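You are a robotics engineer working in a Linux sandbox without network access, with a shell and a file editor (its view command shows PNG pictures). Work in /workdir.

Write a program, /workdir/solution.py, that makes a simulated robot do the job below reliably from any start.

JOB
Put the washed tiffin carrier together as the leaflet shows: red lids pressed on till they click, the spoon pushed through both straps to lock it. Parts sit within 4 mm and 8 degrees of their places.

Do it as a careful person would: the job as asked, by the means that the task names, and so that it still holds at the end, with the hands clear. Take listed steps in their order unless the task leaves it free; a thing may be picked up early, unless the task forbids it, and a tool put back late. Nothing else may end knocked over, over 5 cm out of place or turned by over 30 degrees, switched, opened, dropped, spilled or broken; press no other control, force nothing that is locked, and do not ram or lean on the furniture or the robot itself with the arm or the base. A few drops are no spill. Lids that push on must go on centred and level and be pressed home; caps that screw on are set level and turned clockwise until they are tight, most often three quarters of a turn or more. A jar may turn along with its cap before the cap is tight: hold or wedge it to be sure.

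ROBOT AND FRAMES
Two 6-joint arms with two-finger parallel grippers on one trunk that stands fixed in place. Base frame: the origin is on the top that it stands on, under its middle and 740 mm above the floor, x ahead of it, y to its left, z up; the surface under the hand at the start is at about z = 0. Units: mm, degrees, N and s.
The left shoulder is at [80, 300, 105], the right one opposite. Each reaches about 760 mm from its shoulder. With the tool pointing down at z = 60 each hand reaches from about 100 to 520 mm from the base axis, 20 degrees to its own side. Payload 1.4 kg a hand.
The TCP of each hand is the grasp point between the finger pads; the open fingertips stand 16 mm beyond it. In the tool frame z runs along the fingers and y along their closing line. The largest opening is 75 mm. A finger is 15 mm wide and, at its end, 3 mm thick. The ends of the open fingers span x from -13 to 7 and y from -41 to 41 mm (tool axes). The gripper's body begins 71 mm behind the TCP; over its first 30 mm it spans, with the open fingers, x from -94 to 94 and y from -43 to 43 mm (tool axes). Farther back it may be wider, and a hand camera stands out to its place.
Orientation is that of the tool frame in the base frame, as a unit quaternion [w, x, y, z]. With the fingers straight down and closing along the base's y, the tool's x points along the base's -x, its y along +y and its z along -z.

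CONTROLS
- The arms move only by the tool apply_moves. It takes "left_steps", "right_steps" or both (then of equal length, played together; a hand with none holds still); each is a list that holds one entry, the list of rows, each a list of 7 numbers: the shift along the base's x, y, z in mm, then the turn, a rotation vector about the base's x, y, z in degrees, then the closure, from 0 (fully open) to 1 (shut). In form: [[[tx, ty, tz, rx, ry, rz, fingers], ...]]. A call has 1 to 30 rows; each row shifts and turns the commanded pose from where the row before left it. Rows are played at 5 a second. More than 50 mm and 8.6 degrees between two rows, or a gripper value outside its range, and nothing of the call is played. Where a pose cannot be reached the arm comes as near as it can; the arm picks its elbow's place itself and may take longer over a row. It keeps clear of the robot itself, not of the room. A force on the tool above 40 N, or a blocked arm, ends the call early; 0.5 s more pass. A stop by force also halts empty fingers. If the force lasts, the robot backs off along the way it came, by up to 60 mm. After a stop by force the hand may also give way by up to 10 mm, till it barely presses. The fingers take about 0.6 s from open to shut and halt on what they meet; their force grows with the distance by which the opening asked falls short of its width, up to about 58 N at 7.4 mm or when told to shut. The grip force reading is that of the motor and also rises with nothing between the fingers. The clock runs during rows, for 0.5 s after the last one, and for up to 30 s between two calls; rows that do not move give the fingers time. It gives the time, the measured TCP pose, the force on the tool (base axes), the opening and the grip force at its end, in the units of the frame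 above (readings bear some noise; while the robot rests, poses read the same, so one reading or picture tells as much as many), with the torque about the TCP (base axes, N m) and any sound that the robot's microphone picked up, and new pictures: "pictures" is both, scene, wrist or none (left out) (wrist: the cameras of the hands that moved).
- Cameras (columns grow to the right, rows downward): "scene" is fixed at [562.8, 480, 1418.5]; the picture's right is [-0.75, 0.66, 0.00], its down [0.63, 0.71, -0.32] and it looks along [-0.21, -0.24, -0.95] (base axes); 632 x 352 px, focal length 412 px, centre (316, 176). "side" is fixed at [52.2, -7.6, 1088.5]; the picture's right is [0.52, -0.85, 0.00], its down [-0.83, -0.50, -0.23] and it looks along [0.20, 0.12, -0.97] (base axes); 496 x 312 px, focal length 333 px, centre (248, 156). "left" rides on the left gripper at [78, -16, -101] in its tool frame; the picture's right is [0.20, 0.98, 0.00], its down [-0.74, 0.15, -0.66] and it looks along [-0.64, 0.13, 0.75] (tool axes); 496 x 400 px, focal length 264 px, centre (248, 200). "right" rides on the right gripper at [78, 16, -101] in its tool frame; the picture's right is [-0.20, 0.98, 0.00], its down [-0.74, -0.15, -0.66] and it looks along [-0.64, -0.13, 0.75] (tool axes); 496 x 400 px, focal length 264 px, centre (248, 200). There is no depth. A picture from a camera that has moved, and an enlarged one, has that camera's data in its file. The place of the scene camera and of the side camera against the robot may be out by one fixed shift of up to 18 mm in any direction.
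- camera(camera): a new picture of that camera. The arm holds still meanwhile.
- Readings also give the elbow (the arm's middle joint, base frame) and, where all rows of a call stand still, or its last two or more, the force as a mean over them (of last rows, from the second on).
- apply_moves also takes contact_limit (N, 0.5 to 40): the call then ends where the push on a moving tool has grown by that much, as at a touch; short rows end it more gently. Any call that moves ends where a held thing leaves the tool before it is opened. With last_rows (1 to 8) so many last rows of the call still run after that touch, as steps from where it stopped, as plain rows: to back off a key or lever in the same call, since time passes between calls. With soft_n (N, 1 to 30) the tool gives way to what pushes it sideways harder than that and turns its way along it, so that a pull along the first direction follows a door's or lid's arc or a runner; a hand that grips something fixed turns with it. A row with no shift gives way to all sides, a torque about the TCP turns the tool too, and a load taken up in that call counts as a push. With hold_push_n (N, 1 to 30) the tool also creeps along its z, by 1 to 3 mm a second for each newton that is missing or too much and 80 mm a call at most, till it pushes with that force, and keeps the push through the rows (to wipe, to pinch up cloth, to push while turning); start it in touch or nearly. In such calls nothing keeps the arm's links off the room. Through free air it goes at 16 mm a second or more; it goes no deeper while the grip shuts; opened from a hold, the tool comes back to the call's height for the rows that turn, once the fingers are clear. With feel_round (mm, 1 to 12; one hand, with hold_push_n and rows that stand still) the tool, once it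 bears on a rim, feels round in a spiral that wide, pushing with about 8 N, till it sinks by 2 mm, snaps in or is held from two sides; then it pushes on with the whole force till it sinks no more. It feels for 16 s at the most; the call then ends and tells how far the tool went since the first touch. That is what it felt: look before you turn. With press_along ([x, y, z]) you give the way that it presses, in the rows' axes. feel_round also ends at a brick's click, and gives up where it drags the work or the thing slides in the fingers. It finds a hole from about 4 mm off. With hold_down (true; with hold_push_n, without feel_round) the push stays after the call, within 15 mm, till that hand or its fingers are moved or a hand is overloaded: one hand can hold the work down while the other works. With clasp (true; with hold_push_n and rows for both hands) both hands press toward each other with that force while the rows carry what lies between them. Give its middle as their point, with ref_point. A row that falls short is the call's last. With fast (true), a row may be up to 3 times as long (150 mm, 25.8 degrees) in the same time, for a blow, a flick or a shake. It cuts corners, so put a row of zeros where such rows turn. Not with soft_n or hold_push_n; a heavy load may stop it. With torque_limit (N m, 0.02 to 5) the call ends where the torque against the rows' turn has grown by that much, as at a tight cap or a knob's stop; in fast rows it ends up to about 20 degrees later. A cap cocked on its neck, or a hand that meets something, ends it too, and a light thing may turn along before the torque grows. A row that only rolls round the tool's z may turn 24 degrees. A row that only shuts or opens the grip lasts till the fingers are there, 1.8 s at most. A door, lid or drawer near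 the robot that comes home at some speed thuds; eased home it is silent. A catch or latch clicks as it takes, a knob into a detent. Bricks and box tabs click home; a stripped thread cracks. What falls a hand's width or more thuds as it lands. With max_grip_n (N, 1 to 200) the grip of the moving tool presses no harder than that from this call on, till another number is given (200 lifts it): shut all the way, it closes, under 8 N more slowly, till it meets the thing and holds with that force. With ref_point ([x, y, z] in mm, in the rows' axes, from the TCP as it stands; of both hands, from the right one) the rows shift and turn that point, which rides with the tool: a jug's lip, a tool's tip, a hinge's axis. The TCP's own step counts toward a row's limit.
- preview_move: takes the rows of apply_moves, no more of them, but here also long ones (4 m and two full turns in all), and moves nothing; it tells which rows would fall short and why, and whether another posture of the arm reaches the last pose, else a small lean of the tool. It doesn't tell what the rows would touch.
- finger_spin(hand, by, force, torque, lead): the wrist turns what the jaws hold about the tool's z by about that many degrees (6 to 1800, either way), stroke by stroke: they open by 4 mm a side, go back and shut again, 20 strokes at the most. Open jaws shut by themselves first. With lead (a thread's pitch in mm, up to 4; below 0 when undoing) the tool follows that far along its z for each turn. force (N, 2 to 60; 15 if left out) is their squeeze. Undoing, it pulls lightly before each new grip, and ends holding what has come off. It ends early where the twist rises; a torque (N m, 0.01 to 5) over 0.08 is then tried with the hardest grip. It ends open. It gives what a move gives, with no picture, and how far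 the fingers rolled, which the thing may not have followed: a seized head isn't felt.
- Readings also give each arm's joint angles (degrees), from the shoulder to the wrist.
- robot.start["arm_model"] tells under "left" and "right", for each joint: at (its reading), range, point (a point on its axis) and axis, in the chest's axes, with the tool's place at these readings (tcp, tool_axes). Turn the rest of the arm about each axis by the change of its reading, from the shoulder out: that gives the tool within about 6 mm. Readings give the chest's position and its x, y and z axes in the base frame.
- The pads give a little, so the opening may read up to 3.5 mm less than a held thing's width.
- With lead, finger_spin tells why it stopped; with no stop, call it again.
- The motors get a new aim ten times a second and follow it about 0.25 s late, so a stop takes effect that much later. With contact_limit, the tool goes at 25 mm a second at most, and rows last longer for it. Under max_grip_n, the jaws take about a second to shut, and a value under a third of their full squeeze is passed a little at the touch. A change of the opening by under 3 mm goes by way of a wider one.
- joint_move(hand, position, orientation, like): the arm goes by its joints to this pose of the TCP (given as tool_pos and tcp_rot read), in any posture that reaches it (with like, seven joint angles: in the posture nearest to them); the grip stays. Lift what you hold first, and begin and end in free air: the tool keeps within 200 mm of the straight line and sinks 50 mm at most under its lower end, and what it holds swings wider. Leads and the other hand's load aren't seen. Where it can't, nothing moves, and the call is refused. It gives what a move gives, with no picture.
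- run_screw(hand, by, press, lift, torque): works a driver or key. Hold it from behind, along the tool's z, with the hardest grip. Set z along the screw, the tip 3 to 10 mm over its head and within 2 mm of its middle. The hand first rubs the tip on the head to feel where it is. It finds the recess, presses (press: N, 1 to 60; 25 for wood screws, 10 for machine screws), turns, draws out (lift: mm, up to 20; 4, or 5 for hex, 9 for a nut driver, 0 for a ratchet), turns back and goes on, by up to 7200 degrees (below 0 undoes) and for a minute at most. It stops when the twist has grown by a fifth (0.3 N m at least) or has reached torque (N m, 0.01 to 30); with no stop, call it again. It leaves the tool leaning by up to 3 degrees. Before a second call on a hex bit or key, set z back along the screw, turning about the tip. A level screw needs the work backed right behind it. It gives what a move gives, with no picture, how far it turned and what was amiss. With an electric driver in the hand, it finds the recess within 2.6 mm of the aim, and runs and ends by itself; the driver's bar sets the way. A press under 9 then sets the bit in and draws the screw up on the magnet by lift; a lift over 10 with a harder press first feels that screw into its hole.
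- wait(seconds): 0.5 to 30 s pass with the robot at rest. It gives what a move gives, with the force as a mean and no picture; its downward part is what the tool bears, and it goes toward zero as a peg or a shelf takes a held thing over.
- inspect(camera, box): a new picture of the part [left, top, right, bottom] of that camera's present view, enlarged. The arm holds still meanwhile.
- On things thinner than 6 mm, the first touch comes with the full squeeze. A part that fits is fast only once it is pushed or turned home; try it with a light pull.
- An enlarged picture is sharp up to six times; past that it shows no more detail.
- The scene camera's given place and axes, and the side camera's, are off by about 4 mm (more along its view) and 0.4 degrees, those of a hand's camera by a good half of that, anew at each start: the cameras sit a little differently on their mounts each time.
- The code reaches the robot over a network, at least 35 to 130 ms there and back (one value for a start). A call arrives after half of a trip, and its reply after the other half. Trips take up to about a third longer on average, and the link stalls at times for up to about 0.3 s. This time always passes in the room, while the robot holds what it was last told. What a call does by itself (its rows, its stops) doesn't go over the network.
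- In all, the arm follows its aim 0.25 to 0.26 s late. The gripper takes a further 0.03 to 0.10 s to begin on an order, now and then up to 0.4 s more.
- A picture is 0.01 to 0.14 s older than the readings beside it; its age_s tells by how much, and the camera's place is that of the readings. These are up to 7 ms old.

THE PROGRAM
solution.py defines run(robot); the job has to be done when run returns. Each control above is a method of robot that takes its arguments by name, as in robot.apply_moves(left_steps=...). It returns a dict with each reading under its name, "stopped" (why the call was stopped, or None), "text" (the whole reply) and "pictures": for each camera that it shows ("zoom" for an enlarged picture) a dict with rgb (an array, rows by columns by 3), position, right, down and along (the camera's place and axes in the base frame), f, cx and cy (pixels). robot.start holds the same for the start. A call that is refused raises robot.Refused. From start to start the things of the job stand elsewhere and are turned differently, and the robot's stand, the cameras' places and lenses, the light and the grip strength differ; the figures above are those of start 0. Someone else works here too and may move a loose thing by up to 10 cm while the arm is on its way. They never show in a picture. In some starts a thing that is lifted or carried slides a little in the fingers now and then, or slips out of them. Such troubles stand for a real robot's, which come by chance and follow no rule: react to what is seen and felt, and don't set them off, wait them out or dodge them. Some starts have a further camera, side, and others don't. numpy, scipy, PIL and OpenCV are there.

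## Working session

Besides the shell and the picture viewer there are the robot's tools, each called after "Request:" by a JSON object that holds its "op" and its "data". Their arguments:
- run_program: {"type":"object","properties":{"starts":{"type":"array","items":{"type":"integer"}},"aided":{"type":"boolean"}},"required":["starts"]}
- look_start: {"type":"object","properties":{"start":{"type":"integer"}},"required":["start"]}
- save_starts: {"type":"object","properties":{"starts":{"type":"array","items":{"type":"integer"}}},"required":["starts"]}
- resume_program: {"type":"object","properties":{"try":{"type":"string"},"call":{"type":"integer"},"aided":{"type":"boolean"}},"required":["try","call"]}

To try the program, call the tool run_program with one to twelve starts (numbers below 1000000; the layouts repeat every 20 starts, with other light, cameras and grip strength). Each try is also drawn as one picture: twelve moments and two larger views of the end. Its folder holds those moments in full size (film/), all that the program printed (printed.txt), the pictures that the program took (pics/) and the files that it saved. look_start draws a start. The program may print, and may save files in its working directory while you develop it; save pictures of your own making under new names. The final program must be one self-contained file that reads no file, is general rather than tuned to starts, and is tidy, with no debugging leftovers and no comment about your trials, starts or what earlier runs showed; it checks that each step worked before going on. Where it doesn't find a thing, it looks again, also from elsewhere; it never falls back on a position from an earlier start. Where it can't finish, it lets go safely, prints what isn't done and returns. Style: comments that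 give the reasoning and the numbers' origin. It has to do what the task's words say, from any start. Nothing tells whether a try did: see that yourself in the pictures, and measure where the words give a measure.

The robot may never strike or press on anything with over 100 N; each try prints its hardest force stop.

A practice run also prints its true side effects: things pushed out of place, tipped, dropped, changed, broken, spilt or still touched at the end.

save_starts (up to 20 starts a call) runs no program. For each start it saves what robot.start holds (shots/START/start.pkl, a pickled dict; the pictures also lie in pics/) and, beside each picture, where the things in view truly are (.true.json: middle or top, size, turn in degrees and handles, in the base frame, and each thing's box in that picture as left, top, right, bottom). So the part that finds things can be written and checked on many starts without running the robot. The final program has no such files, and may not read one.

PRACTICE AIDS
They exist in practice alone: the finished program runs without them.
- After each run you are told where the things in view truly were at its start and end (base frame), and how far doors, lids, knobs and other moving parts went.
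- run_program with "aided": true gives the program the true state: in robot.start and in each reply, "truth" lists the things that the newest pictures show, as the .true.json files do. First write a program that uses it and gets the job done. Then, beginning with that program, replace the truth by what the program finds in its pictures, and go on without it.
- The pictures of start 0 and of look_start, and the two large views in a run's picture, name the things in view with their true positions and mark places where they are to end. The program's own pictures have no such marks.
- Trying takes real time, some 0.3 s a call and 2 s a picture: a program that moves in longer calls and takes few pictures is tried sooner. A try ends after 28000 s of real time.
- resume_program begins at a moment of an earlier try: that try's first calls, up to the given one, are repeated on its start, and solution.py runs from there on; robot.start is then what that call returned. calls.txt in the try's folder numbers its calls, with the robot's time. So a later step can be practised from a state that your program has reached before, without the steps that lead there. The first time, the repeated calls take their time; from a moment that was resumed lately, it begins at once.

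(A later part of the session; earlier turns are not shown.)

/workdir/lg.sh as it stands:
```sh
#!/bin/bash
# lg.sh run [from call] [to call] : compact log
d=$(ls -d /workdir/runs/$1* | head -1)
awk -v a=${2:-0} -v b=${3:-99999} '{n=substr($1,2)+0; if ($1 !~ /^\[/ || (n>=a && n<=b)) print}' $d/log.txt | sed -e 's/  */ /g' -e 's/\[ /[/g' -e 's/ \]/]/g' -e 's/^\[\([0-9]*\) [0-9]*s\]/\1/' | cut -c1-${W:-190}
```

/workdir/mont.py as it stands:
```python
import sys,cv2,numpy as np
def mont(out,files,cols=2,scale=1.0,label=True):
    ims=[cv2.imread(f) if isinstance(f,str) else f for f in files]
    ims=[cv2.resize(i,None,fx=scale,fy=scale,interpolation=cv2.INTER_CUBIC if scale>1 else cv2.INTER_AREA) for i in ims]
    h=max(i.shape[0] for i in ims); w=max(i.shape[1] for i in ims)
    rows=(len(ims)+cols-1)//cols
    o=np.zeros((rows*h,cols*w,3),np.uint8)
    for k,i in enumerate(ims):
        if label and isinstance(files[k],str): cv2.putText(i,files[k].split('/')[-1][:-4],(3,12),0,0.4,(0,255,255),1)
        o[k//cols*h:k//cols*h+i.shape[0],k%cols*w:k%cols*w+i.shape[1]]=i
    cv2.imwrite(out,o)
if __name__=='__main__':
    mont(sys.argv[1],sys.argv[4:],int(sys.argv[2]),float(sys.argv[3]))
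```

```bash
cd /workdir; ./lg.sh 017_start0 | grep -v "glide\|see " | cut -c1-170 | head -120
```

```text
16 found yellow tray [389. 411. -0.] 180 1.0
16 found cream tray [387. -129. -0.] 0 0.95
16 found knobbed lid [467. 491. 4.] 0 1.0
16 found flat lid [485. -23. 4.] 0 0.8
16 found frame [367. 151. -0.] 90 0.77
16 found two-well tin [306. 331. 4.] 130 0.77
16 found two-well tin [307. 491. 4.] 130 0.73
16 found deep tin [466. 332. 4.] 130 0.71
16 found red lid [385. 16. 4.] 0 1.0
16 found red lid [326. -63. 4.] 0 0.99
16 found red lid [398. -200. 4.] 0 0.99
16 found handle [357. -287. 4.] 0 0.82
16 found short divider [461. -178. 4.] 90 0.79
16 found long divider [513. -171. 4.] 90 0.69
16 found spoon [253. -90. 14.] -90 0.88
16 found pot [391. -382. 0.] 0 0.87
16 found pot [312. -219. 4.] 0 0.87
16 found pot [130. -107. -0.] 0 0.81
16 found pot [167. -1. 0.] 0 0.8
60 found red lid [655. -144. -0.] 0 0.98
85 PUT two-well tin cpu 16
85 fetch two-well tin left worth 7.5 wanted left 7.2 [292.39 490.06 4.] tilt 36.0
85 PICK left two-well tin
103 width 2.6
103 PLACE left two-well tin
147 enter 6 0 True [2. -1.34 0.44 0.4] 
153 after True [0.79 -0.14 0.1 0.21]
157 truth tiffin frame [350.0, 150.0, 92.0] -90.0 0 [0.0, 184.0] belief [351.72 150.94 4.02] 89.8
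157 truth two-well tin [351.0, 150.0, 28.0] -90.0 0 [4.0, 52.0] belief [351.72 150.94 4.02] 89.8
157 PUT pot cpu 19
157 fetch pot left worth 3.6140545802339052 wanted left 3.402568011339204 [294.26 -218.35 4.] tilt 38.00000000000003
157 PICK left pot
176 width 43.6
176 PLACE left pot
196 enter 3 0 True [1.44 0.14 0.16 0.] 
202 after True [1.28 0.31 0.46 0.]
203 truth pickle pot [382.0, 150.0, 23.0] -59.0 0 [8.0, 38.0] belief [382.9 149.95 8.11] 29.9
203 PUT pot cpu 23
203 fetch pot left worth 2.7447105929628046 wanted left 2.549224746117542 [149.52 -0.13 0.] tilt 8.537736562175269e-07
203 PICK left pot
221 width 43.6
221 PLACE left pot
240 enter 3 0 True [0.7 0.52 0.32 0.] 
246 after True [1.16 0.12 0.08 0.]
247 truth pickle pot [322.0, 151.0, 23.0] -80.0 0 [8.0, 38.0] belief [323.09 151.06 7.84] -5.9
247 PUT red lid cpu 27
247 fetch red lid left worth 0.01801408204784087 wanted left -0.058476060069690416 [309.21 -63.94 4.] tilt 38.00000000000003
247 PICK left red lid
264 width 50.2
264 PLACE left red lid
272 TROUBLE the red lid isn't seen in the hand
274 PLACE left red lid
301 reply {'heard': 'snap'}
309 enter 8 0 True [15.97 -0.76 11.36 0.] snap
315 after True [0.81 -0.38 0.67 0.]
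316 truth pickle pot lid [382.0, 149.0, 36.0] 122.0 0 [31.0, 42.0] belief [384.87 150.04 31.6] 30.8
316 PUT red lid cpu 32
316 fetch red lid left worth 1.717597900305184 wanted left 1.6434505730820377 [367.38 15.22 4.03] tilt 20.00000000000003
316 PICK left red lid
333 width 50.2
333 PLACE left red lid
358 reply {'heard': 'snap'}
362 enter 8 0 True [1.61 -2.26 0.76 0.] snap
368 after True [0.85 -0.06 0.43 0.]
369 truth pickle pot lid [323.0, 149.0, 36.0] -24.0 0 [31.0, 42.0] belief [324.61 151.13 31.02] 66.1
369 PUT deep tin cpu 36
369 fetch deep tin left worth 7.498438870535239 wanted left 7.2 [450.21 329.96 3.93] tilt 35.99999999999994
369 PICK left deep tin
387 width 2.6
387 PLACE left deep tin
426 enter 6 0 True [1.56 1.25 1.61 0.05] 
432 after True [1.27 -0.06 0.18 0.4]
435 truth deep grooved tin [352.0, 150.0, 76.0] -90.0 1 [47.0, 106.0] belief [353.04 149.58 46.65] 90.3
435 PUT long divider cpu 40
435 fetch long divider left worth -inf wanted left -0.5384773971403263 [495.01 -172.65 4.] tilt 9.999999999999972
435 relay long divider right 7.3 [170. 120. 0.] 0.0 0
435 PICK right long divider
455 width 2.0
455 PLACE right long divider
474 enter 3 0 False [0.7 -2.12 0.14 0.13] 
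479 after True [3.57 0.71 6.67 0.12]
480 truth long divider [168.0, 121.0, 14.0] -180.0 0 [0.0, 28.0] belief [172.6 118.58 0.71] 0.1
480 fetch long divider left worth -0.28074083126641824 wanted left -0.5154429915327512 [172.6 118.58 0.71] tilt 15.0
480 PICK left long divider
497 width 2.0
497 PLACE left long divider
499 TROUBLE the long divider sits badly in the hand
501 PLACE left long divider
503 TROUBLE the long divider sits badly in the hand
504 PLACE left long divider
521 enter 3 0 True [0.44 2.77 0.57 0.21] 
530 enter 3 1 True [1.08 -0.67 0.44 0.31] 
536 after True [1.2 -0.02 0.18 0.06]
537 truth long divider [169.0, 118.0, 14.0] -180.0 0 [0.0, 28.0] belief [170.34 119.5 -0.02] -0.1
537 fetch long divider left worth -0.311053550945676 wanted left -0.5384856695287965 [170.34 119.5 -0.02] tilt 15.0
537 PICK left long divider
552 width 2.0
552 PLACE left long divider
554 TROUBLE the long divider sits badly in the hand
556 PLACE left long divider
558 TROUBLE the long divider sits badly in the hand
559 PLACE left long divider
580 enter 3 0 True [0.6 -1.81 0.16 0.13] 
586 after True [0.22 -0.04 0.1 0.52]
587 truth long divider [169.0, 118.0, 14.0] -179.0 0 [0.0, 28.0] belief [169.92 119.89 -0.04] 0.5
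587 fetch long divider left worth -0.24914829533881652 wanted left -0.47635455184946807 [169.92 119.89 -0.04] tilt 15.0
587 PICK left long divider
602 width 2.0
602 PLACE left long divider
604 TROUBLE the long divider sits badly in the hand
606 PLACE left long divider
608 TROUBLE the long divider sits badly in the hand
609 PLACE left long divider
627 enter 3 0 True [0.98 -1.59 0.46 0.28] 
633 after True [1.21 -0.02 0.16 0.06]
634 truth long divider [169.0, 117.0, 14.0] -180.0 0 [0.0, 28.0] belief [170.14 119.15 -0.03] 0.1
634 fetch long divider left worth -0.1946263928998936 wanted left -0.42198033845549787 [170.14 119.15 -0.03] tilt 15.0
634 PICK left long divider
648 width 2.0
648 PLACE left long divider
```

View /workdir/runs/017_start0/film.png

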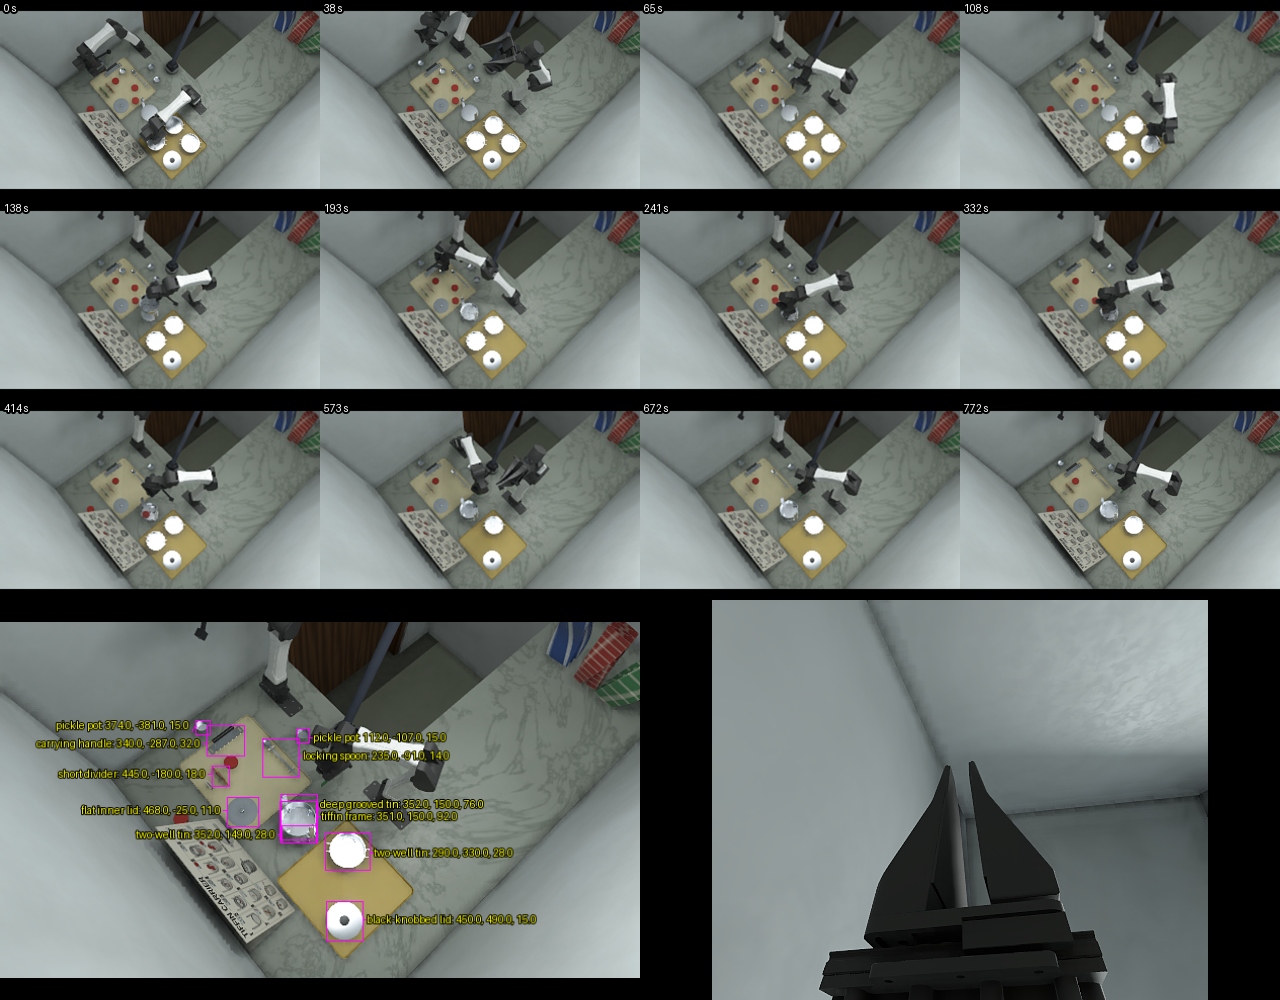

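```bash
cd /workdir && for s in 0 1 4 3; do d=runs/017_start$s; ls $d/pics/*.png | wc -l; ls -l --time-style=full-iso $d | awk '{print $7, $9}' | sort | sed -n '2p;$p'; done; ./lg.sh 017_start1 | grep -v "glide\|see \|found" | cut -c1-150 | awk 'NR<200' | grep -v "width\|truth" | head -90
```

```text
157
00:00:00.000000000 calls.txt
16:18:18.058039725 film
137
00:00:00.000000000 calls.txt
16:19:27.646042660 film
84
00:00:00.000000000 calls.txt
16:14:12.370029362 film
323
00:00:00.000000000 calls.txt
16:28:42.642066069 film
50 PUT two-well tin cpu 13
50 fetch two-well tin left worth 7.5 wanted left 7.2 [309.03 491.89 4.] tilt 36.0
50 PICK left two-well tin
68 PLACE left two-well tin
104 enter 6 0 False [0.2 -2.13 0.04 0.85] 
109 after True [0.27 -0.03 0.23 0.13]
113 PUT pot cpu 17
113 fetch pot left worth 3.3520688248798374 wanted left 3.1405990096952987 [326.79 -135.23 4.] tilt 38.00000000000003
113 PICK left pot
137 PLACE left pot
157 enter 3 0 True [1.42 0.01 0.17 0.] 
163 after True [1.43 0.28 0.47 0.]
164 PUT pot cpu 20
164 fetch pot left worth 2.8627915394886254 wanted left 2.6673347404222123 [270.71 117.85 0.] tilt 8.537736562175269e-07
164 PICK left pot
182 PLACE left pot
203 enter 3 0 True [1.02 -0.01 0.35 0.] 
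209 after True [0.93 -0.06 0.17 0.]
210 PUT red lid cpu 25
210 fetch red lid left worth 0.19796969481955037 wanted left 0.12150000098242397 [396.23 -135.31 4.] tilt 38.00000000000003
210 PICK left red lid
227 PLACE left red lid
240 TROUBLE the red lid isn't seen in the hand
242 PLACE left red lid
266 reply {'heard': 'snap'}
272 enter 8 0 False [5.59 -2.17 1.21 0.] snap
278 after True [0.86 0.16 0.57 0.]
279 PUT red lid cpu 31
279 fetch red lid left worth 1.1642552744952872 wanted left 1.0903782631690817 [392.1 20.95 4.] tilt 20.00000000000003
279 PICK left red lid
294 PLACE left red lid
324 reply {'heard': 'snap'}
328 enter 8 0 True [17.77 5.67 5.46 0.] snap
334 after True [0.88 -0.04 0.64 0.]
335 PUT deep tin cpu 35
335 fetch deep tin left worth 7.457644076536627 wanted left 7.2 [466.2 335.89 3.85] tilt 36.0
335 PICK left deep tin
357 PLACE left deep tin
398 enter 6 0 True [3.55 0.36 1.42 0.62] 
404 after True [1.28 0.27 0.49 0.51]
407 PUT long divider cpu 40
407 fetch long divider left worth -inf wanted left 0.8039411548155329 [522.14 -174.45 4.] tilt 9.999999999999972
407 relay long divider right 6.54 [390. -40. 4.] 0.0 0
407 PICK right long divider
426 PLACE right long divider
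444 enter 3 0 False [0.49 -2.57 0.11 0.22] 
449 after True [0.9 -0.07 0.1 0.26]
450 fetch long divider left worth 0.9506922743305048 wanted left 0.7237460468353021 [389.51 -39.92 3.93] tilt 15.0
450 PICK left long divider
471 PLACE left long divider
479 TROUBLE the long divider isn't seen in the hand
480 PLACE left long divider
491 TROUBLE the long divider isn't seen in the hand
493 PLACE left long divider
495 TROUBLE the long divider isn't seen in the hand
496 PLACE left long divider
509 TROUBLE the long divider isn't seen in the hand
511 PLACE left long divider
528 enter 3 0 True [0.99 5.57 1.3 0.08] 
536 enter 3 1 True [1.46 3.18 0.35 0.17] 
545 enter 3 2 True [3.67 2.22 0.72 0.16] 
557 enter 3 3 False [4.15 0.86 2.39 0.16] 
563 after True [2.67 -0.01 0.17 0.56]
564 fetch long divider left worth 1.247976950082666 wanted left 1.0204193935005037 [390.91 -38.51 3.99] tilt 15.0
564 PICK left long divider
585 PLACE left long divider
593 TROUBLE the long divider isn't seen in the hand
594 PLACE left long divider
601 TROUBLE the long divider isn't seen in the hand
602 PLACE left long divider
622 enter 3 0 False [1.2 -0.75 0.82 0.01] 
627 after True [0.78 -0.04 0.19 0.28]
628 fetch long divider left worth 1.2345057282615928 wanted left 1.007299398628092 [389.69 -40.5 3.95] tilt 15.0
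628 PICK left long divider
641 PLACE left long divider
649 TROUBLE the long divider isn't seen in the hand
650 PLACE left long divider
652 TROUBLE the long divider sits badly in the hand
652 Traceback (most recent call last):
 File "solution.py", line 2326, in run
 try: cell.assemble()
 ~~~~~~~~~~~~~^^
 File "solution.py", line 2239, in assemble
 self.put(Seat(LONG_DIVIDER, deep, (0, 0, TIN_FLOOR), (28,), 0.7, 75, early=10))
 ~~~~~~~~^^^^^^^^^^^^^^^^^^^^^^^^^^^^^^^^^^^^^^^^^^^^^^^^^^^^^^^^^^^^^^^^^^^^^^^
 File "solution.py", line 2322, in put
 save_state(self, seat.kind.name); say('PUT', seat.kind.name, 'cpu', round(time.process_time())); return _put(self, seat)
 ~~~~^^^^^^^^^^^^
 File "solution.py", line 2213, in put
 return self.persist(step)
```

```bash
cd /workdir && ./lg.sh 017_start4 | grep -v "glide\|see " | cut -c1-150 | grep -v "width" | head -75; echo; ./lg.sh 017_start3 | grep -v "glide\|see " | cut -c1-150 | grep -v "width" | head -70
```

```text
16 found yellow tray [313. 255. -0.] 179 0.96
16 found cream tray [310. -284. -0.] 0 0.96
16 found knobbed lid [397. 335. 4.] 0 0.99
16 found two-well tin [237. 339. 4.] 129 0.84
16 found flat lid [409. -178. 4.] 0 0.83
16 found two-well tin [233. 179. 4.] 129 0.82
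16 found deep tin [393. 175. 4.] 129 0.72
16 found frame [292. -3. -0.] 90 0.71
16 found red lid [257. -124. 4.] 0 0.99
16 found red lid [319. -304. 4.] 0 0.99
16 found red lid [310. -217. 4.] 0 0.99
16 found red lid [444. -434. 4.] 0 0.99
16 found handle [281. -441. 4.] 0 0.84
16 found short divider [387. -334. 4.] 90 0.84
16 found long divider [437. -334. 4.] 90 0.79
16 found pot [116. -19. 0.] 0 0.9
16 found pot [16. -175. 0.] 0 0.87
16 found spoon [176. -242. 14.] -90 0.85
16 found pot [536. -349. 0.] 0 0.84
16 found pot [249. -285. 4.] 0 0.81
42 PUT two-well tin cpu 14
42 fetch two-well tin right worth 8.3 wanted left 8.0 [239.39 183.35 4.15] tilt 28.0
42 PICK right two-well tin
58 PLACE right two-well tin
99 enter 6 0 False [1.52 -1.68 0.54 0.9] 
105 after True [1.05 0.13 0.26 0.62]
109 truth tiffin frame [300.0, 0.0, 92.0] -90.0 0 [0.0, 184.0] belief [300.11 1.36 3.83] 90.2
109 truth two-well tin [300.0, 1.0, 28.0] -90.0 0 [4.0, 52.0] belief [300.11 1.36 3.83] 90.2
109 PUT pot cpu 17
109 fetch pot left worth 3.4287680539673646 wanted left 3.2161536078524104 [122.77 -17.18 0.11] tilt 38.00000000000003
109 PICK left pot
127 PLACE left pot
150 enter 3 0 True [1.45 0.1 0.56 0.] 
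156 after True [1.84 0.35 0.41 0.]
157 truth pickle pot [330.0, 0.0, 23.0] -86.0 0 [8.0, 38.0] belief [331.69 -0.08 7.81] 149.8
157 PUT pot cpu 21
157 fetch pot right worth 3.261686860498119 wanted left 3.016191036122892 [258.03 -282.65 4.] tilt 0.0
157 PICK right pot
174 PLACE right pot
196 enter 3 0 True [0.68 -0.26 0.38 0.] 
202 after True [0.5 0.11 0.2 0.]
203 truth pickle pot [271.0, 1.0, 23.0] -100.0 0 [8.0, 38.0] belief [271.45 0.9 7.64] 53.9
203 PUT red lid cpu 25
203 fetch red lid right worth -0.010888233049741139 wanted left -0.08806988593307896 [264.5 -120.99 4.07] tilt 38.00000000000003
203 PICK right red lid
220 PLACE right red lid
228 TROUBLE the red lid isn't seen in the hand
230 PLACE right red lid
237 TROUBLE the red lid isn't seen in the hand
239 PLACE right red lid
264 enter 3 0 True [3.44 -3.91 0.53 0.] 
282 TROUBLE the red lid isn't seen in the hand
284 PLACE right red lid
297 TROUBLE the red lid isn't seen in the hand
299 PLACE right red lid
327 enter 3 0 True [30.5 -3.78 7.14 0.] 
343 TROUBLE the red lid isn't seen in the hand
345 PLACE right red lid
376 TROUBLE the red lid isn't seen in the hand
378 TROUBLE there is no place to put the red lid down
380 PLACE right red lid
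413 TROUBLE the red lid isn't seen in the hand
413 Traceback (most recent call last):
 File "solution.py", line 2326, in run
 try: cell.assemble()
 ~~~~~~~~~~~~~^^
 File "solution.py", line 2237, in assemble
 self.fill(tin)
 ~~~~~~~~~^^^^^
 File "solution.py", line 2224, in fill
 self.put(Seat(POT_LID, pot, (0, 0, POT_HEIGHT - POT_LID_SKIRT), (8,), 1.2))
 ~~~~~~~~^^^^^^^^^^^^^^^^^^^^^^^^^^^^^^^^^^^^^^^^^^^^^^^^^^^^^^^^^^^^^^^^^^^
 File "solution.py", line 2322, in put
 save_state(self, seat.kind.name); say('PUT', seat.kind.name, 'cpu', round(time.process_time())); return _put(self, seat)
 ~~~~^^^^^^^^^^^^

12 found yellow tray [372. 419. -0.] 0 1.0
12 found cream tray [372. -120. -0.] -1 0.91
12 found knobbed lid [451. 498. 4.] 0 1.0
12 found flat lid [469. -15. 4.] 0 0.87
12 found two-well tin [291. 338. 4.] 130 0.8
12 found deep tin [451. 338. 4.] 130 0.73
12 found frame [229. 160. -0.] 3 0.73
12 found two-well tin [292. 498. 4.] 130 0.72
12 found red lid [64. 106. -0.] 0 1.0
12 found red lid [320. 33. 4.] 0 0.99
12 found red lid [475. 133. -0.] 0 0.99
12 found red lid [355. -208. 4.] 0 0.99
12 found short divider [445. -170. 4.] 90 0.88
12 found long divider [495. -171. 4.] 90 0.81
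12 found handle [336. -353. -0.] 169 0.76
12 found spoon [236. -83. 14.] -90 0.92
12 found pot [495. -271. 4.] 0 0.91
12 found pot [586. -263. -0.] 0 0.88
12 found pot [579. -138. 0.] 0 0.88
12 found pot [58. -81. -0.] 0 0.86
34 PUT two-well tin cpu 12
34 fetch two-well tin left worth 8.062111304846557 wanted left 7.762111304846556 [290.66 332.98 4.04] tilt 28.0
34 PICK left two-well tin
50 PLACE left two-well tin
55 TROUBLE the frame isn't where it was
240 found frame [231. 153. 0.] 5 0.68
240 PLACE left two-well tin
245 TROUBLE the frame isn't where it was
417 TROUBLE no free way for the right arm
432 reply {'right hand out of reach, approached as far as the arm can': "row 15 (row 15: the arm would meet the robot's body; short by 15.0 mm and 2.0
432 TROUBLE the right arm was stopped on its way: right hand out of reach, approached as far as the arm can
432 PLACE left two-well tin
435 reply {'right hand out of reach, approached as far as the arm can': "row 1 (row 1: the arm would meet the robot's body; short by 7.0 mm and 2.0 de
435 TROUBLE the right arm was stopped on its way: right hand out of reach, approached as far as the arm can
589 reply {'right hand out of reach, approached as far as the arm can': "row 12 (row 12: the arm would meet the robot's body; short by 22.0 mm and 4.0
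589 TROUBLE the right arm was stopped on its way: right hand out of reach, approached as far as the arm can
592 PLACE left two-well tin
599 TROUBLE the two-well tin isn't seen in the hand
612 found frame [138. 182. 0.] 44 0.86
612 PLACE left two-well tin
614 TROUBLE the two-well tin isn't seen in the hand
614 Traceback (most recent call last):
 File "solution.py", line 2326, in run
 try: cell.assemble()
 ~~~~~~~~~~~~~^^
 File "solution.py", line 2236, in assemble
 tin = self.put_tier(TWO_WELL_TIN, frame, frame)
 File "solution.py", line 2219, in put_tier
 return self.put(Seat(kind, below, (0, 0, step), gates, 1.5, STRAP_TOP + 10 - level, frame))
 ~~~~~~~~^^^^^^^^^^^^^^^^^^^^^^^^^^^^^^^^^^^^^^^^^^^^^^^^^^^^^^^^^^^^^^^^^^^^^^^^^^^^
 File "solution.py", line 2322, in put
 save_state(self, seat.kind.name); say('PUT', seat.kind.name, 'cpu', round(time.process_time())); return _put(self, seat)
 ~~~~^^^^^^^^^^^^
 File "solution.py", line 2213, in put
 return self.persist(step)
 ~~~~~~~~~~~~^^^^^^
 File "solution.py", line 2190, in persist
 raise trouble
 File "solution.py", line 2186, in persist
 return step(*arguments)
 File "solution.py", line 2210, in step
 self.place(arm, seat)
 ~~~~~~~~~~^^^^^^^^^^^
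 File "solution.py", line 2298, in call
 r = plain(self, arm, *a, **k)
 File "solution.py", line 2064, in place
 raise Trouble(f"the {part.kind.name} isn't seen in the hand")
<run_path>.Trouble: the two-well tin isn't seen in the hand
```

```bash
cd /workdir && ./lg.sh 017_start4 215 345 | grep -v "glide" | cut -c1-170; rm -f tmp/a.png; S=1.2 C=3 python3 vs.py 017_start4 222 228 237 249 264 282
```

```text
220 width 50.2
220 PLACE right red lid
222 see 222 red lid: OK 0.92/1/111 [-0. 0. 0. -0.3 0.7 -0.] sd [1.6 1.6 0.5]
226 see 226 frame: OK 0.87/4/297 [-0.4 -0.5 0.7 -0.2 -0.1 -0.1] sd [0.7 0.7 0.6]
226 see 226 two-well tin: OK 0.88/4/212 [0.4 -0.2 0.2 -0.1 -0. -0.3] sd [0.2 0.3 0.3]
226 see 226 pot: OK 0.91/4/176 [0.4 0.6 -0.1 -0.1 0.3 0.] sd [0.6 0.6 0.4]
228 see 228 red lid: NO 0.60/1/111 0.60/0/112 [0.1 0.2 0.7 1.9 -1. 0.] sd [0.3 0.8 0.3]
228 TROUBLE the red lid isn't seen in the hand
230 PLACE right red lid
232 see 232 red lid: OK 0.63/1/111 0.64/0/109 [-0. 0.2 -0.1 0.1 -0.2 0.] sd [0.3 0.8 0.3]
235 see 235 frame: OK 0.86/6/305 [0.9 0.5 0.3 -0.1 -0.1 0.1] sd [0.6 0.6 0.5]
235 see 235 two-well tin: OK 0.90/1/208 [0.2 -0. 0.1 -0. -0. -0.1] sd [0.2 0.3 0.2]
235 see 235 pot: OK 0.93/1/175 [0.3 0.1 -0. -0. 0.1 0.] sd [0.5 0.3 0.4]
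237 see 237 red lid: NO 0.58/1/111 0.59/0/110 [0. -0.6 1.3 2.7 -1.1 0.] sd [0.2 0.7 0.3]
237 TROUBLE the red lid isn't seen in the hand
239 PLACE right red lid
241 see 241 red lid: OK 0.63/0/111 0.62/0/109 [0. 0.1 -0.1 0.1 -0.1 0.] sd [0.2 0.7 0.3]
245 see 245 red lid: OK 0.85/1/111 0.86/0/112 [0.1 0.2 -0.1 0. -0.1 0.] sd [0.2 0.6 0.2]
252 see 252 red lid: OK 0.91/4/112 [0. -0.2 -0.3 -0.1 0.1 -0.] sd [0.2 0.5 0.2]
264 see 264 red lid: OK 0.69/17/111 0.72/0/112 [0.2 0.8 -0.4 -2.1 -0.1 0.] sd [0.2 0.5 0.2]
264 enter 3 0 True [3.44 -3.91 0.53 0.] 
267 see 267 red lid: OK 0.93/1/112 [-0.1 -0.4 0. 0. 0.1 -0.] sd [0.4 1.2 0.4]
282 see 282 red lid: NO 0.41/28/111 0.57/2/109 [1. 0.4 2. -8.8 1.1 -0.] sd [0.3 0.9 0.3]
282 TROUBLE the red lid isn't seen in the hand
284 PLACE right red lid
286 see 286 red lid: OK 0.68/20/112 0.86/0/111 [0.1 -1.4 0.7 -3.4 0.1 0.] sd [0.3 0.9 0.3]
290 see 290 frame: OK 0.83/9/270 0.82/2/271 [0.7 1.1 0.4 -0.2 -0. -0.] sd [0.7 0.7 0.5]
290 see 290 two-well tin: OK 0.87/2/194 [0.2 -0.1 0.3 -0.1 -0. -0.1] sd [0.2 0.3 0.3]
290 see 290 pot: OK 0.94/1/168 [0.1 -0. -0. -0.1 0.1 0.] sd [0.4 0.3 0.4]
292 see 292 red lid: OK 0.64/1/112 0.65/0/111 [-0.2 0.3 -0.1 0.1 0.1 -0.] sd [0.4 1.3 0.4]
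292 see 292 frame: OK 0.86/0/260 [-0. 0.1 0. -0. 0. -0.] sd [0.1 0.2 0.2]
292 see 292 two-well tin: OK 0.87/0/194 [0. 0. 0.1 -0. -0. -0.] sd [0.1 0.2 0.2]
292 see 292 pot: OK 0.95/1/168 [0. 0.1 -0. -0. 0.1 0.] sd [0.4 0.2 0.3]
297 see 297 red lid: NO 0.56/2/112 0.51/7/121 [0.1 0.3 -0.3 0.1 -0. -0.] sd [0.3 0.9 0.3]
297 TROUBLE the red lid isn't seen in the hand
299 PLACE right red lid
301 see 301 red lid: OK 0.64/0/112 0.64/0/111 [-0.1 0.1 -0. 0.1 0.1 -0.] sd [0.3 0.9 0.3]
305 see 305 red lid: OK 0.85/0/112 [-0. 0.2 -0.1 -0. 0. -0.] sd [0.2 0.7 0.2]
312 see 312 red lid: OK 0.88/3/112 [-0.1 0.1 -0.3 -0.1 0. 0.] sd [0.2 0.7 0.2]
327 see 327 red lid: OK 0.58/32/110 0.82/30/110 [6.9 20.2 -1.3 -10. 1.2 -0.] sd [0.2 0.6 0.2]
327 enter 3 0 True [30.5 -3.78 7.14 0.] 
330 see 330 red lid: OK 0.59/9/122 0.65/2/106 [-2.3 5.2 0.1 -0.3 -2.1 0.] sd [0.6 2.1 0.2]
343 see 343 red lid: NO 0.59/2/130 0.62/2/130 [2.2 4.2 -1.9 -3.9 4.2 -0.1] sd [2. 2.3 0.2]
343 TROUBLE the red lid isn't seen in the hand
345 PLACE right red lid
 File "solution.py", line 2326, in run
 try: cell.assemble()
 ~~~~~~~~~~~~~^^
 File "solution.py", line 2237, in assemble
 self.fill(tin)
 ~~~~~~~~~^^^^^
 File "solution.py", line 2224, in fill
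 self.put(Seat(POT_LID, pot, (0, 0, POT_HEIGHT - POT_LID_SKIRT), (8,), 1.2))
 ~~~~~~~~^^^^^^^^^^^^^^^^^^^^^^^^^^^^^^^^^^^^^^^^^^^^^^^^^^^^^^^^^^^^^^^^^^^
 File "solution.py", line 2322, in put
 save_state(self, seat.kind.name); say('PUT', seat.kind.name, 'cpu', round(time.process_time())); return _put(self, seat)
 ~~~~^^^^^^^^^^^^
 File "solution.py", line 2213, in put
 return self.persist(step)
 ~~~~~~~~~~~~^^^^^^
 File "solution.py", line 2190, in persist
 raise trouble
 File "solution.py", line 2186, in persist
 return step(*arguments)
 File "solution.py", line 2210, in step
 self.place(arm, seat)
 ~~~~~~~~~~^^^^^^^^^^^
 File "solution.py", line 2298, in call
 r = plain(self, arm, *a, **k)
 File "solution.py", line 2083, in place
 height = self.enter(arm, seat, tool, gate)
 File "solution.py", line 2046, in enter
 self.look_at_seat(arm, seat)
 ~~~~~~~~~~~~~~~~~^^^^^^^^^^^
 File "solution.py", line 1967, in look_at_seat
 raise Trouble(f"the {part.kind.name} isn't seen in the hand")
<run_path>.Trouble: the red lid isn't seen in the hand
Traceback (most recent call last):
  File "/workdir/vs.py", line 11, in <module>
    rs=[r for r in R if r['n']==n]; im=cv2.resize(cv2.imread(files[rs[0]['pic']-1]),None,fx=s,fy=s,interpolation=cv2.INTER_CUBIC)
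                                                                   ~~^^^
IndexError: list index out of range
```

```bash
cd /workdir && rm -f tmp/a.png; S=1.0 C=3 python3 vs.py 017_start4 222 228 237 252 264 282 297 327 343
```

```text
(no output)
```

View /workdir/tmp/a.png

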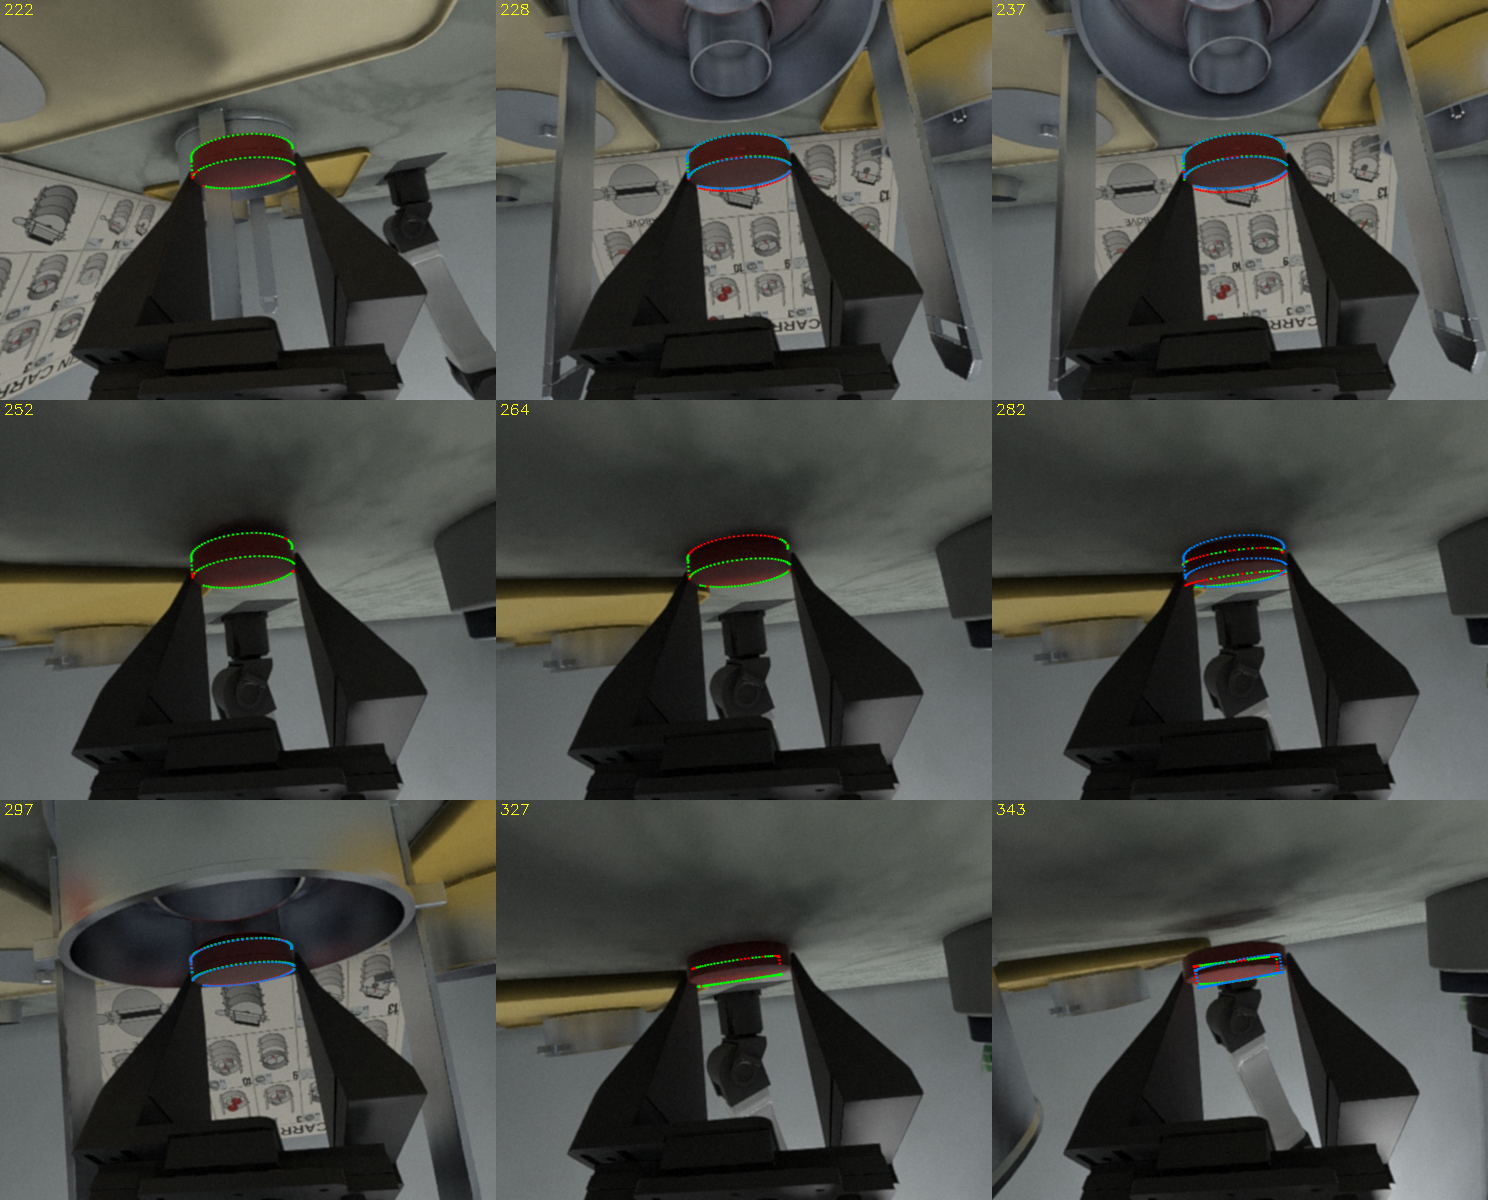

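```bash
cd /workdir && ./lg.sh 017_start1 426 495 | grep -v "glide" | cut -c1-170; rm -f tmp/a.png; S=1.0 C=3 python3 vs.py 017_start1 444 449 471 473 477 479
```

```text
426 width 1.7
426 PLACE right long divider
428 see 428 long divider: OK 0.95/1/153 [1.6 -0.7 -0.9 0.3 0.1 0.1] sd [2.1 1.6 1.1]
431 see 431 long divider: OK 0.95/0/152 [0.1 -0.1 -0.3 0. 0.2 -0.] sd [1.1 0.2 0.7]
437 see 437 long divider: OK 0.92/0/154 [0.1 0. -0.1 0. 0. 0.] sd [0.8 0.2 0.6]
444 see 444 long divider: OK 0.85/0/154 [-0.1 0. 0. -0. 0. -0.1] sd [0.7 0.1 0.5]
444 enter 3 0 False [0.49 -2.57 0.11 0.22] 
449 see 449 long divider: OK 0.92/1/143 [-0.9 0.5 -0.3 0.2 0.1 -0.3] sd [3. 3. 0.8]
449 after True [0.9 -0.07 0.1 0.26]
450 truth long divider [386.0, -38.0, 18.0] -180.0 0 [4.0, 32.0] belief [389.51 -39.92 3.93] -0.3
450 fetch long divider left worth 0.9506922743305048 wanted left 0.7237460468353021 [389.51 -39.92 3.93] tilt 15.0
450 PICK left long divider
455 see 455 long divider: OK 0.94/5/215 [-2.8 0.3 -0.3 0.2 -0. 0.3] sd [1.8 1.2 0.7]
463 see 463 long divider: OK 0.95/1/214 [-0.6 0.2 -0.2 0. 0. 0.1] sd [1.1 0.6 0.7]
471 width 1.9
471 PLACE left long divider
473 see 473 long divider: OK 0.94/0/74 [0.5 -0. -0. -0.3 -0.6 -0.1] sd [1.7 1.6 0.7]
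477 see 477 frame: OK 0.90/10/219 0.90/0/216 [1. -0.2 -0.3 0. -0.1 0.9] sd [0.8 0.8 0.5]
477 see 477 deep tin: OK 0.74/1/564 0.73/1/564 [0.2 -0.1 0.2 -0.1 -0.1 0.] sd [0.6 0.5 0.5]
479 see 479 long divider: NO 0.48/0/17 0.54/0/15 [0.3 -0.4 -0.8 -1. -0.8 -0.3] sd [1. 0.3 0.7]
479 TROUBLE the long divider isn't seen in the hand
480 PLACE left long divider
482 see 482 long divider: OK 0.89/0/52 [0.1 0.1 -0.1 -0. -0.3 0.] sd [1. 0.3 0.7]
485 see 485 frame: OK 0.89/3/219 [0.5 -0.2 -0.1 0. -0.1 0.2] sd [0.6 0.6 0.5]
485 see 485 deep tin: OK 0.74/1/570 0.74/1/569 [0.2 -0. 0.2 -0.1 -0.1 0.1] sd [0.5 0.3 0.5]
487 see 487 long divider: OK 0.68/0/19 0.46/0/41 [0.3 0. -0.1 -0.1 -0. -0.1] sd [1. 0.2 0.7]
487 see 487 frame: OK 0.92/0/214 [-0.1 0. -0.1 0. 0. 0.] sd [0.4 0.2 0.4]
487 see 487 deep tin: OK 0.73/1/567 0.73/0/567 [-0. -0.1 0.2 -0.1 -0. 0.] sd [0.3 0.2 0.4]
491 see 491 long divider: NO None None None sd [1. 0.2 0.7]
491 TROUBLE the long divider isn't seen in the hand
493 PLACE left long divider
495 see 495 long divider: NO None None None sd [1. 0.2 0.7]
495 TROUBLE the long divider isn't seen in the hand
 File "solution.py", line 2326, in run
 try: cell.assemble()
 ~~~~~~~~~~~~~^^
 File "solution.py", line 2239, in assemble
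 self.put(Seat(LONG_DIVIDER, deep, (0, 0, TIN_FLOOR), (28,), 0.7, 75, early=10))
 ~~~~~~~~^^^^^^^^^^^^^^^^^^^^^^^^^^^^^^^^^^^^^^^^^^^^^^^^^^^^^^^^^^^^^^^^^^^^^^^
 File "solution.py", line 2322, in put
 save_state(self, seat.kind.name); say('PUT', seat.kind.name, 'cpu', round(time.process_time())); return _put(self, seat)
 ~~~~^^^^^^^^^^^^
 File "solution.py", line 2213, in put
 return self.persist(step)
 ~~~~~~~~~~~~^^^^^^
 File "solution.py", line 2190, in persist
 raise trouble
 File "solution.py", line 2186, in persist
 return step(*arguments)
 File "solution.py", line 2210, in step
 self.place(arm, seat)
 ~~~~~~~~~~^^^^^^^^^^^
 File "solution.py", line 2298, in call
 r = plain(self, arm, *a, **k)
 File "solution.py", line 2067, in place
 raise Trouble(f"the {part.kind.name} sits badly in the hand")
<run_path>.Trouble: the long divider sits badly in the hand
Traceback (most recent call last):
  File "/workdir/vs.py", line 11, in <module>
    rs=[r for r in R if r['n']==n]; im=cv2.resize(cv2.imread(files[rs[0]['pic']-1]),None,fx=s,fy=s,interpolation=cv2.INTER_CUBIC)
                                                                   ~~^^^
IndexError: list index out of range
```

```bash
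cd /workdir && ./lg.sh 017_start0 435 504 | grep -v "glide" | cut -c1-170; ./lg.sh 017_start3 50 60 | grep -v "glide" | cut -c1-170;  ./lg.sh 017_start3 238 247 | grep -v "glide" | cut -c1-170
```

```text
435 truth deep grooved tin [352.0, 150.0, 76.0] -90.0 1 [47.0, 106.0] belief [353.04 149.58 46.65] 90.3
435 PUT long divider cpu 40
435 fetch long divider left worth -inf wanted left -0.5384773971403263 [495.01 -172.65 4.] tilt 9.999999999999972
435 relay long divider right 7.3 [170. 120. 0.] 0.0 0
435 PICK right long divider
440 see 440 long divider: OK 0.85/2/183 [-5.5 -0. -0.5 -0.1 -0. 0.5] sd [5.1 1.7 1.4]
446 see 446 long divider: OK 0.89/6/214 [0.3 -1.5 0.5 -0.3 0.1 -0.1] sd [1.1 0.7 1.3]
455 width 2.0
455 PLACE right long divider
457 see 457 long divider: OK 0.86/3/89 [0.6 -2. -0.5 -0.8 -0.7 -0.6] sd [1.8 1.6 1.2]
461 see 461 long divider: OK 0.93/10/87 [0.1 0.7 -0.2 0.4 -0. 0.6] sd [1.1 0.3 1.1]
467 see 467 long divider: OK 0.89/1/87 [0.1 0.2 -0. 0.1 -0. 0.2] sd [1. 0.2 1.1]
474 see 474 long divider: OK 0.88/1/87 [-0.1 0.2 0.2 0. 0. 0.1] sd [0.9 0.2 1.]
474 enter 3 0 False [0.7 -2.12 0.14 0.13] 
479 see 479 long divider: OK 0.81/0/191 0.93/1/187 [3.2 -1.8 0.7 -6. 3. 0.3] sd [3. 3.1 0.9]
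479 after True [3.57 0.71 6.67 0.12]
480 truth long divider [168.0, 121.0, 14.0] -180.0 0 [0.0, 28.0] belief [172.6 118.58 0.71] 0.1
480 fetch long divider left worth -0.28074083126641824 wanted left -0.5154429915327512 [172.6 118.58 0.71] tilt 15.0
480 PICK left long divider
485 see 485 long divider: OK 0.80/64/213 0.70/1/212 [-3.5 3.8 -1.7 0.3 1.4 0.8] sd [3.9 1.1 3.6]
491 see 491 long divider: OK 0.71/2/211 0.70/1/211 [0.1 -0. -0.5 0.2 1.3 0.4] sd [2.2 0.8 2.4]
497 width 2.0
497 PLACE left long divider
499 see 499 long divider: OK 0.95/35/76 0.94/2/73 [1.4 0.1 2.3 6. -8. -0.9] sd [2.2 1.6 1.3]
499 TROUBLE the long divider sits badly in the hand
501 PLACE left long divider
503 see 503 long divider: OK 0.92/1/73 [0.1 -0.1 1.5 0.2 -1.3 -0.1] sd [1.9 0.5 3.2]
503 TROUBLE the long divider sits badly in the hand
504 PLACE left long divider
 File "solution.py", line 2326, in run
 try: cell.assemble()
 ~~~~~~~~~~~~~^^
 File "solution.py", line 2239, in assemble
 self.put(Seat(LONG_DIVIDER, deep, (0, 0, TIN_FLOOR), (28,), 0.7, 75, early=10))
 ~~~~~~~~^^^^^^^^^^^^^^^^^^^^^^^^^^^^^^^^^^^^^^^^^^^^^^^^^^^^^^^^^^^^^^^^^^^^^^^
 File "solution.py", line 2322, in put
 save_state(self, seat.kind.name); say('PUT', seat.kind.name, 'cpu', round(time.process_time())); return _put(self, seat)
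 ~~~~^^^^^^^^^^^^
 File "solution.py", line 2213, in put
 return self.persist(step)
 ~~~~~~~~~~~~^^^^^^
 File "solution.py", line 2190, in persist
 raise trouble
 File "solution.py", line 2186, in persist
 return step(*arguments)
 File "solution.py", line 2210, in step
 self.place(arm, seat)
 ~~~~~~~~~~^^^^^^^^^^^
 File "solution.py", line 2298, in call
 r = plain(self, arm, *a, **k)
 File "solution.py", line 2067, in place
 raise Trouble(f"the {part.kind.name} sits badly in the hand")
<run_path>.Trouble: the long divider sits badly in the hand

50 width 2.5
50 PLACE left two-well tin
52 see 52 two-well tin: OK 0.82/1/291 0.82/0/293 [-0.5 -0.2 -0.6 0.5 0.4 -0.8] sd [1.6 1.6 0.6]
55 TROUBLE the frame isn't where it was
 File "solution.py", line 2326, in run
 try: cell.assemble()
 ~~~~~~~~~~~~~^^
 File "solution.py", line 2236, in assemble
 tin = self.put_tier(TWO_WELL_TIN, frame, frame)
 File "solution.py", line 2219, in put_tier
 return self.put(Seat(kind, below, (0, 0, step), gates, 1.5, STRAP_TOP + 10 - level, frame))
 ~~~~~~~~^^^^^^^^^^^^^^^^^^^^^^^^^^^^^^^^^^^^^^^^^^^^^^^^^^^^^^^^^^^^^^^^^^^^^^^^^^^^
 File "solution.py", line 2322, in put
 save_state(self, seat.kind.name); say('PUT', seat.kind.name, 'cpu', round(time.process_time())); return _put(self, seat)
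 ~~~~^^^^^^^^^^^^
 File "solution.py", line 2213, in put
 return self.persist(step)
 ~~~~~~~~~~~~^^^^^^
 File "solution.py", line 2190, in persist
 raise trouble
 File "solution.py", line 2186, in persist
 return step(*arguments)
 File "solution.py", line 2210, in step
 self.place(arm, seat)
 ~~~~~~~~~~^^^^^^^^^^^
 File "solution.py", line 2298, in call
 r = plain(self, arm, *a, **k)
 File "solution.py", line 2064, in place
 raise Trouble(f"the {part.kind.name} isn't seen in the hand")
<run_path>.Trouble: the two-well tin isn't seen in the hand

240 found frame [231. 153. 0.] 5 0.68
240 PLACE left two-well tin
242 see 242 two-well tin: OK 0.82/5/294 0.84/0/292 [-0.2 -0.1 -0.1 -0.1 -0.2 -0.] sd [0.4 0.3 0.3]
245 TROUBLE the frame isn't where it was
 File "solution.py", line 2326, in run
 try: cell.assemble()
 ~~~~~~~~~~~~~^^
 File "solution.py", line 2236, in assemble
 tin = self.put_tier(TWO_WELL_TIN, frame, frame)
 File "solution.py", line 2219, in put_tier
 return self.put(Seat(kind, below, (0, 0, step), gates, 1.5, STRAP_TOP + 10 - level, frame))
 ~~~~~~~~^^^^^^^^^^^^^^^^^^^^^^^^^^^^^^^^^^^^^^^^^^^^^^^^^^^^^^^^^^^^^^^^^^^^^^^^^^^^
 File "solution.py", line 2322, in put
 save_state(self, seat.kind.name); say('PUT', seat.kind.name, 'cpu', round(time.process_time())); return _put(self, seat)
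 ~~~~^^^^^^^^^^^^
 File "solution.py", line 2213, in put
 return self.persist(step)
 ~~~~~~~~~~~~^^^^^^
 File "solution.py", line 2190, in persist
 raise trouble
 File "solution.py", line 2186, in persist
 return step(*arguments)
 File "solution.py", line 2210, in step
 self.place(arm, seat)
 ~~~~~~~~~~^^^^^^^^^^^
 File "solution.py", line 2298, in call
 r = plain(self, arm, *a, **k)
 File "solution.py", line 2064, in place
 raise Trouble(f"the {part.kind.name} isn't seen in the hand")
<run_path>.Trouble: the two-well tin isn't seen in the hand
```

```bash
cd /workdir && cat > lg.sh <<'EOF'
#!/bin/bash
# lg.sh run [from call] [to call] : compact log
d=$(ls -d /workdir/runs/$1* | head -1)
awk -v a=${2:-0} -v b=${3:-99999} '{n=substr($1,2)+0; if ($1 ~ /^\[/ && n>=a && n<=b) print}' $d/log.txt | sed -E -e 's/  */ /g' -e 's/\[ /[/g' -e 's/ \]/]/g' -e 's/^\[([0-9]*) [0-9]*s\]/\1/' -e 's/(\.[0-9]{2})[0-9]{3,}/\1/g' | cut -c1-${W:-170}
EOF
sed -i "s/    rs=\[r for r in R if r\['n'\]==n\]; im=/    rs=[r for r in R if r['n']==n]\n    if not rs: continue\n    im=/" vs.py
rm -f tmp/a.png; S=1.0 C=3 python3 vs.py 017_start1 455 463 473 477 479 491
```

```text
(no output)
```

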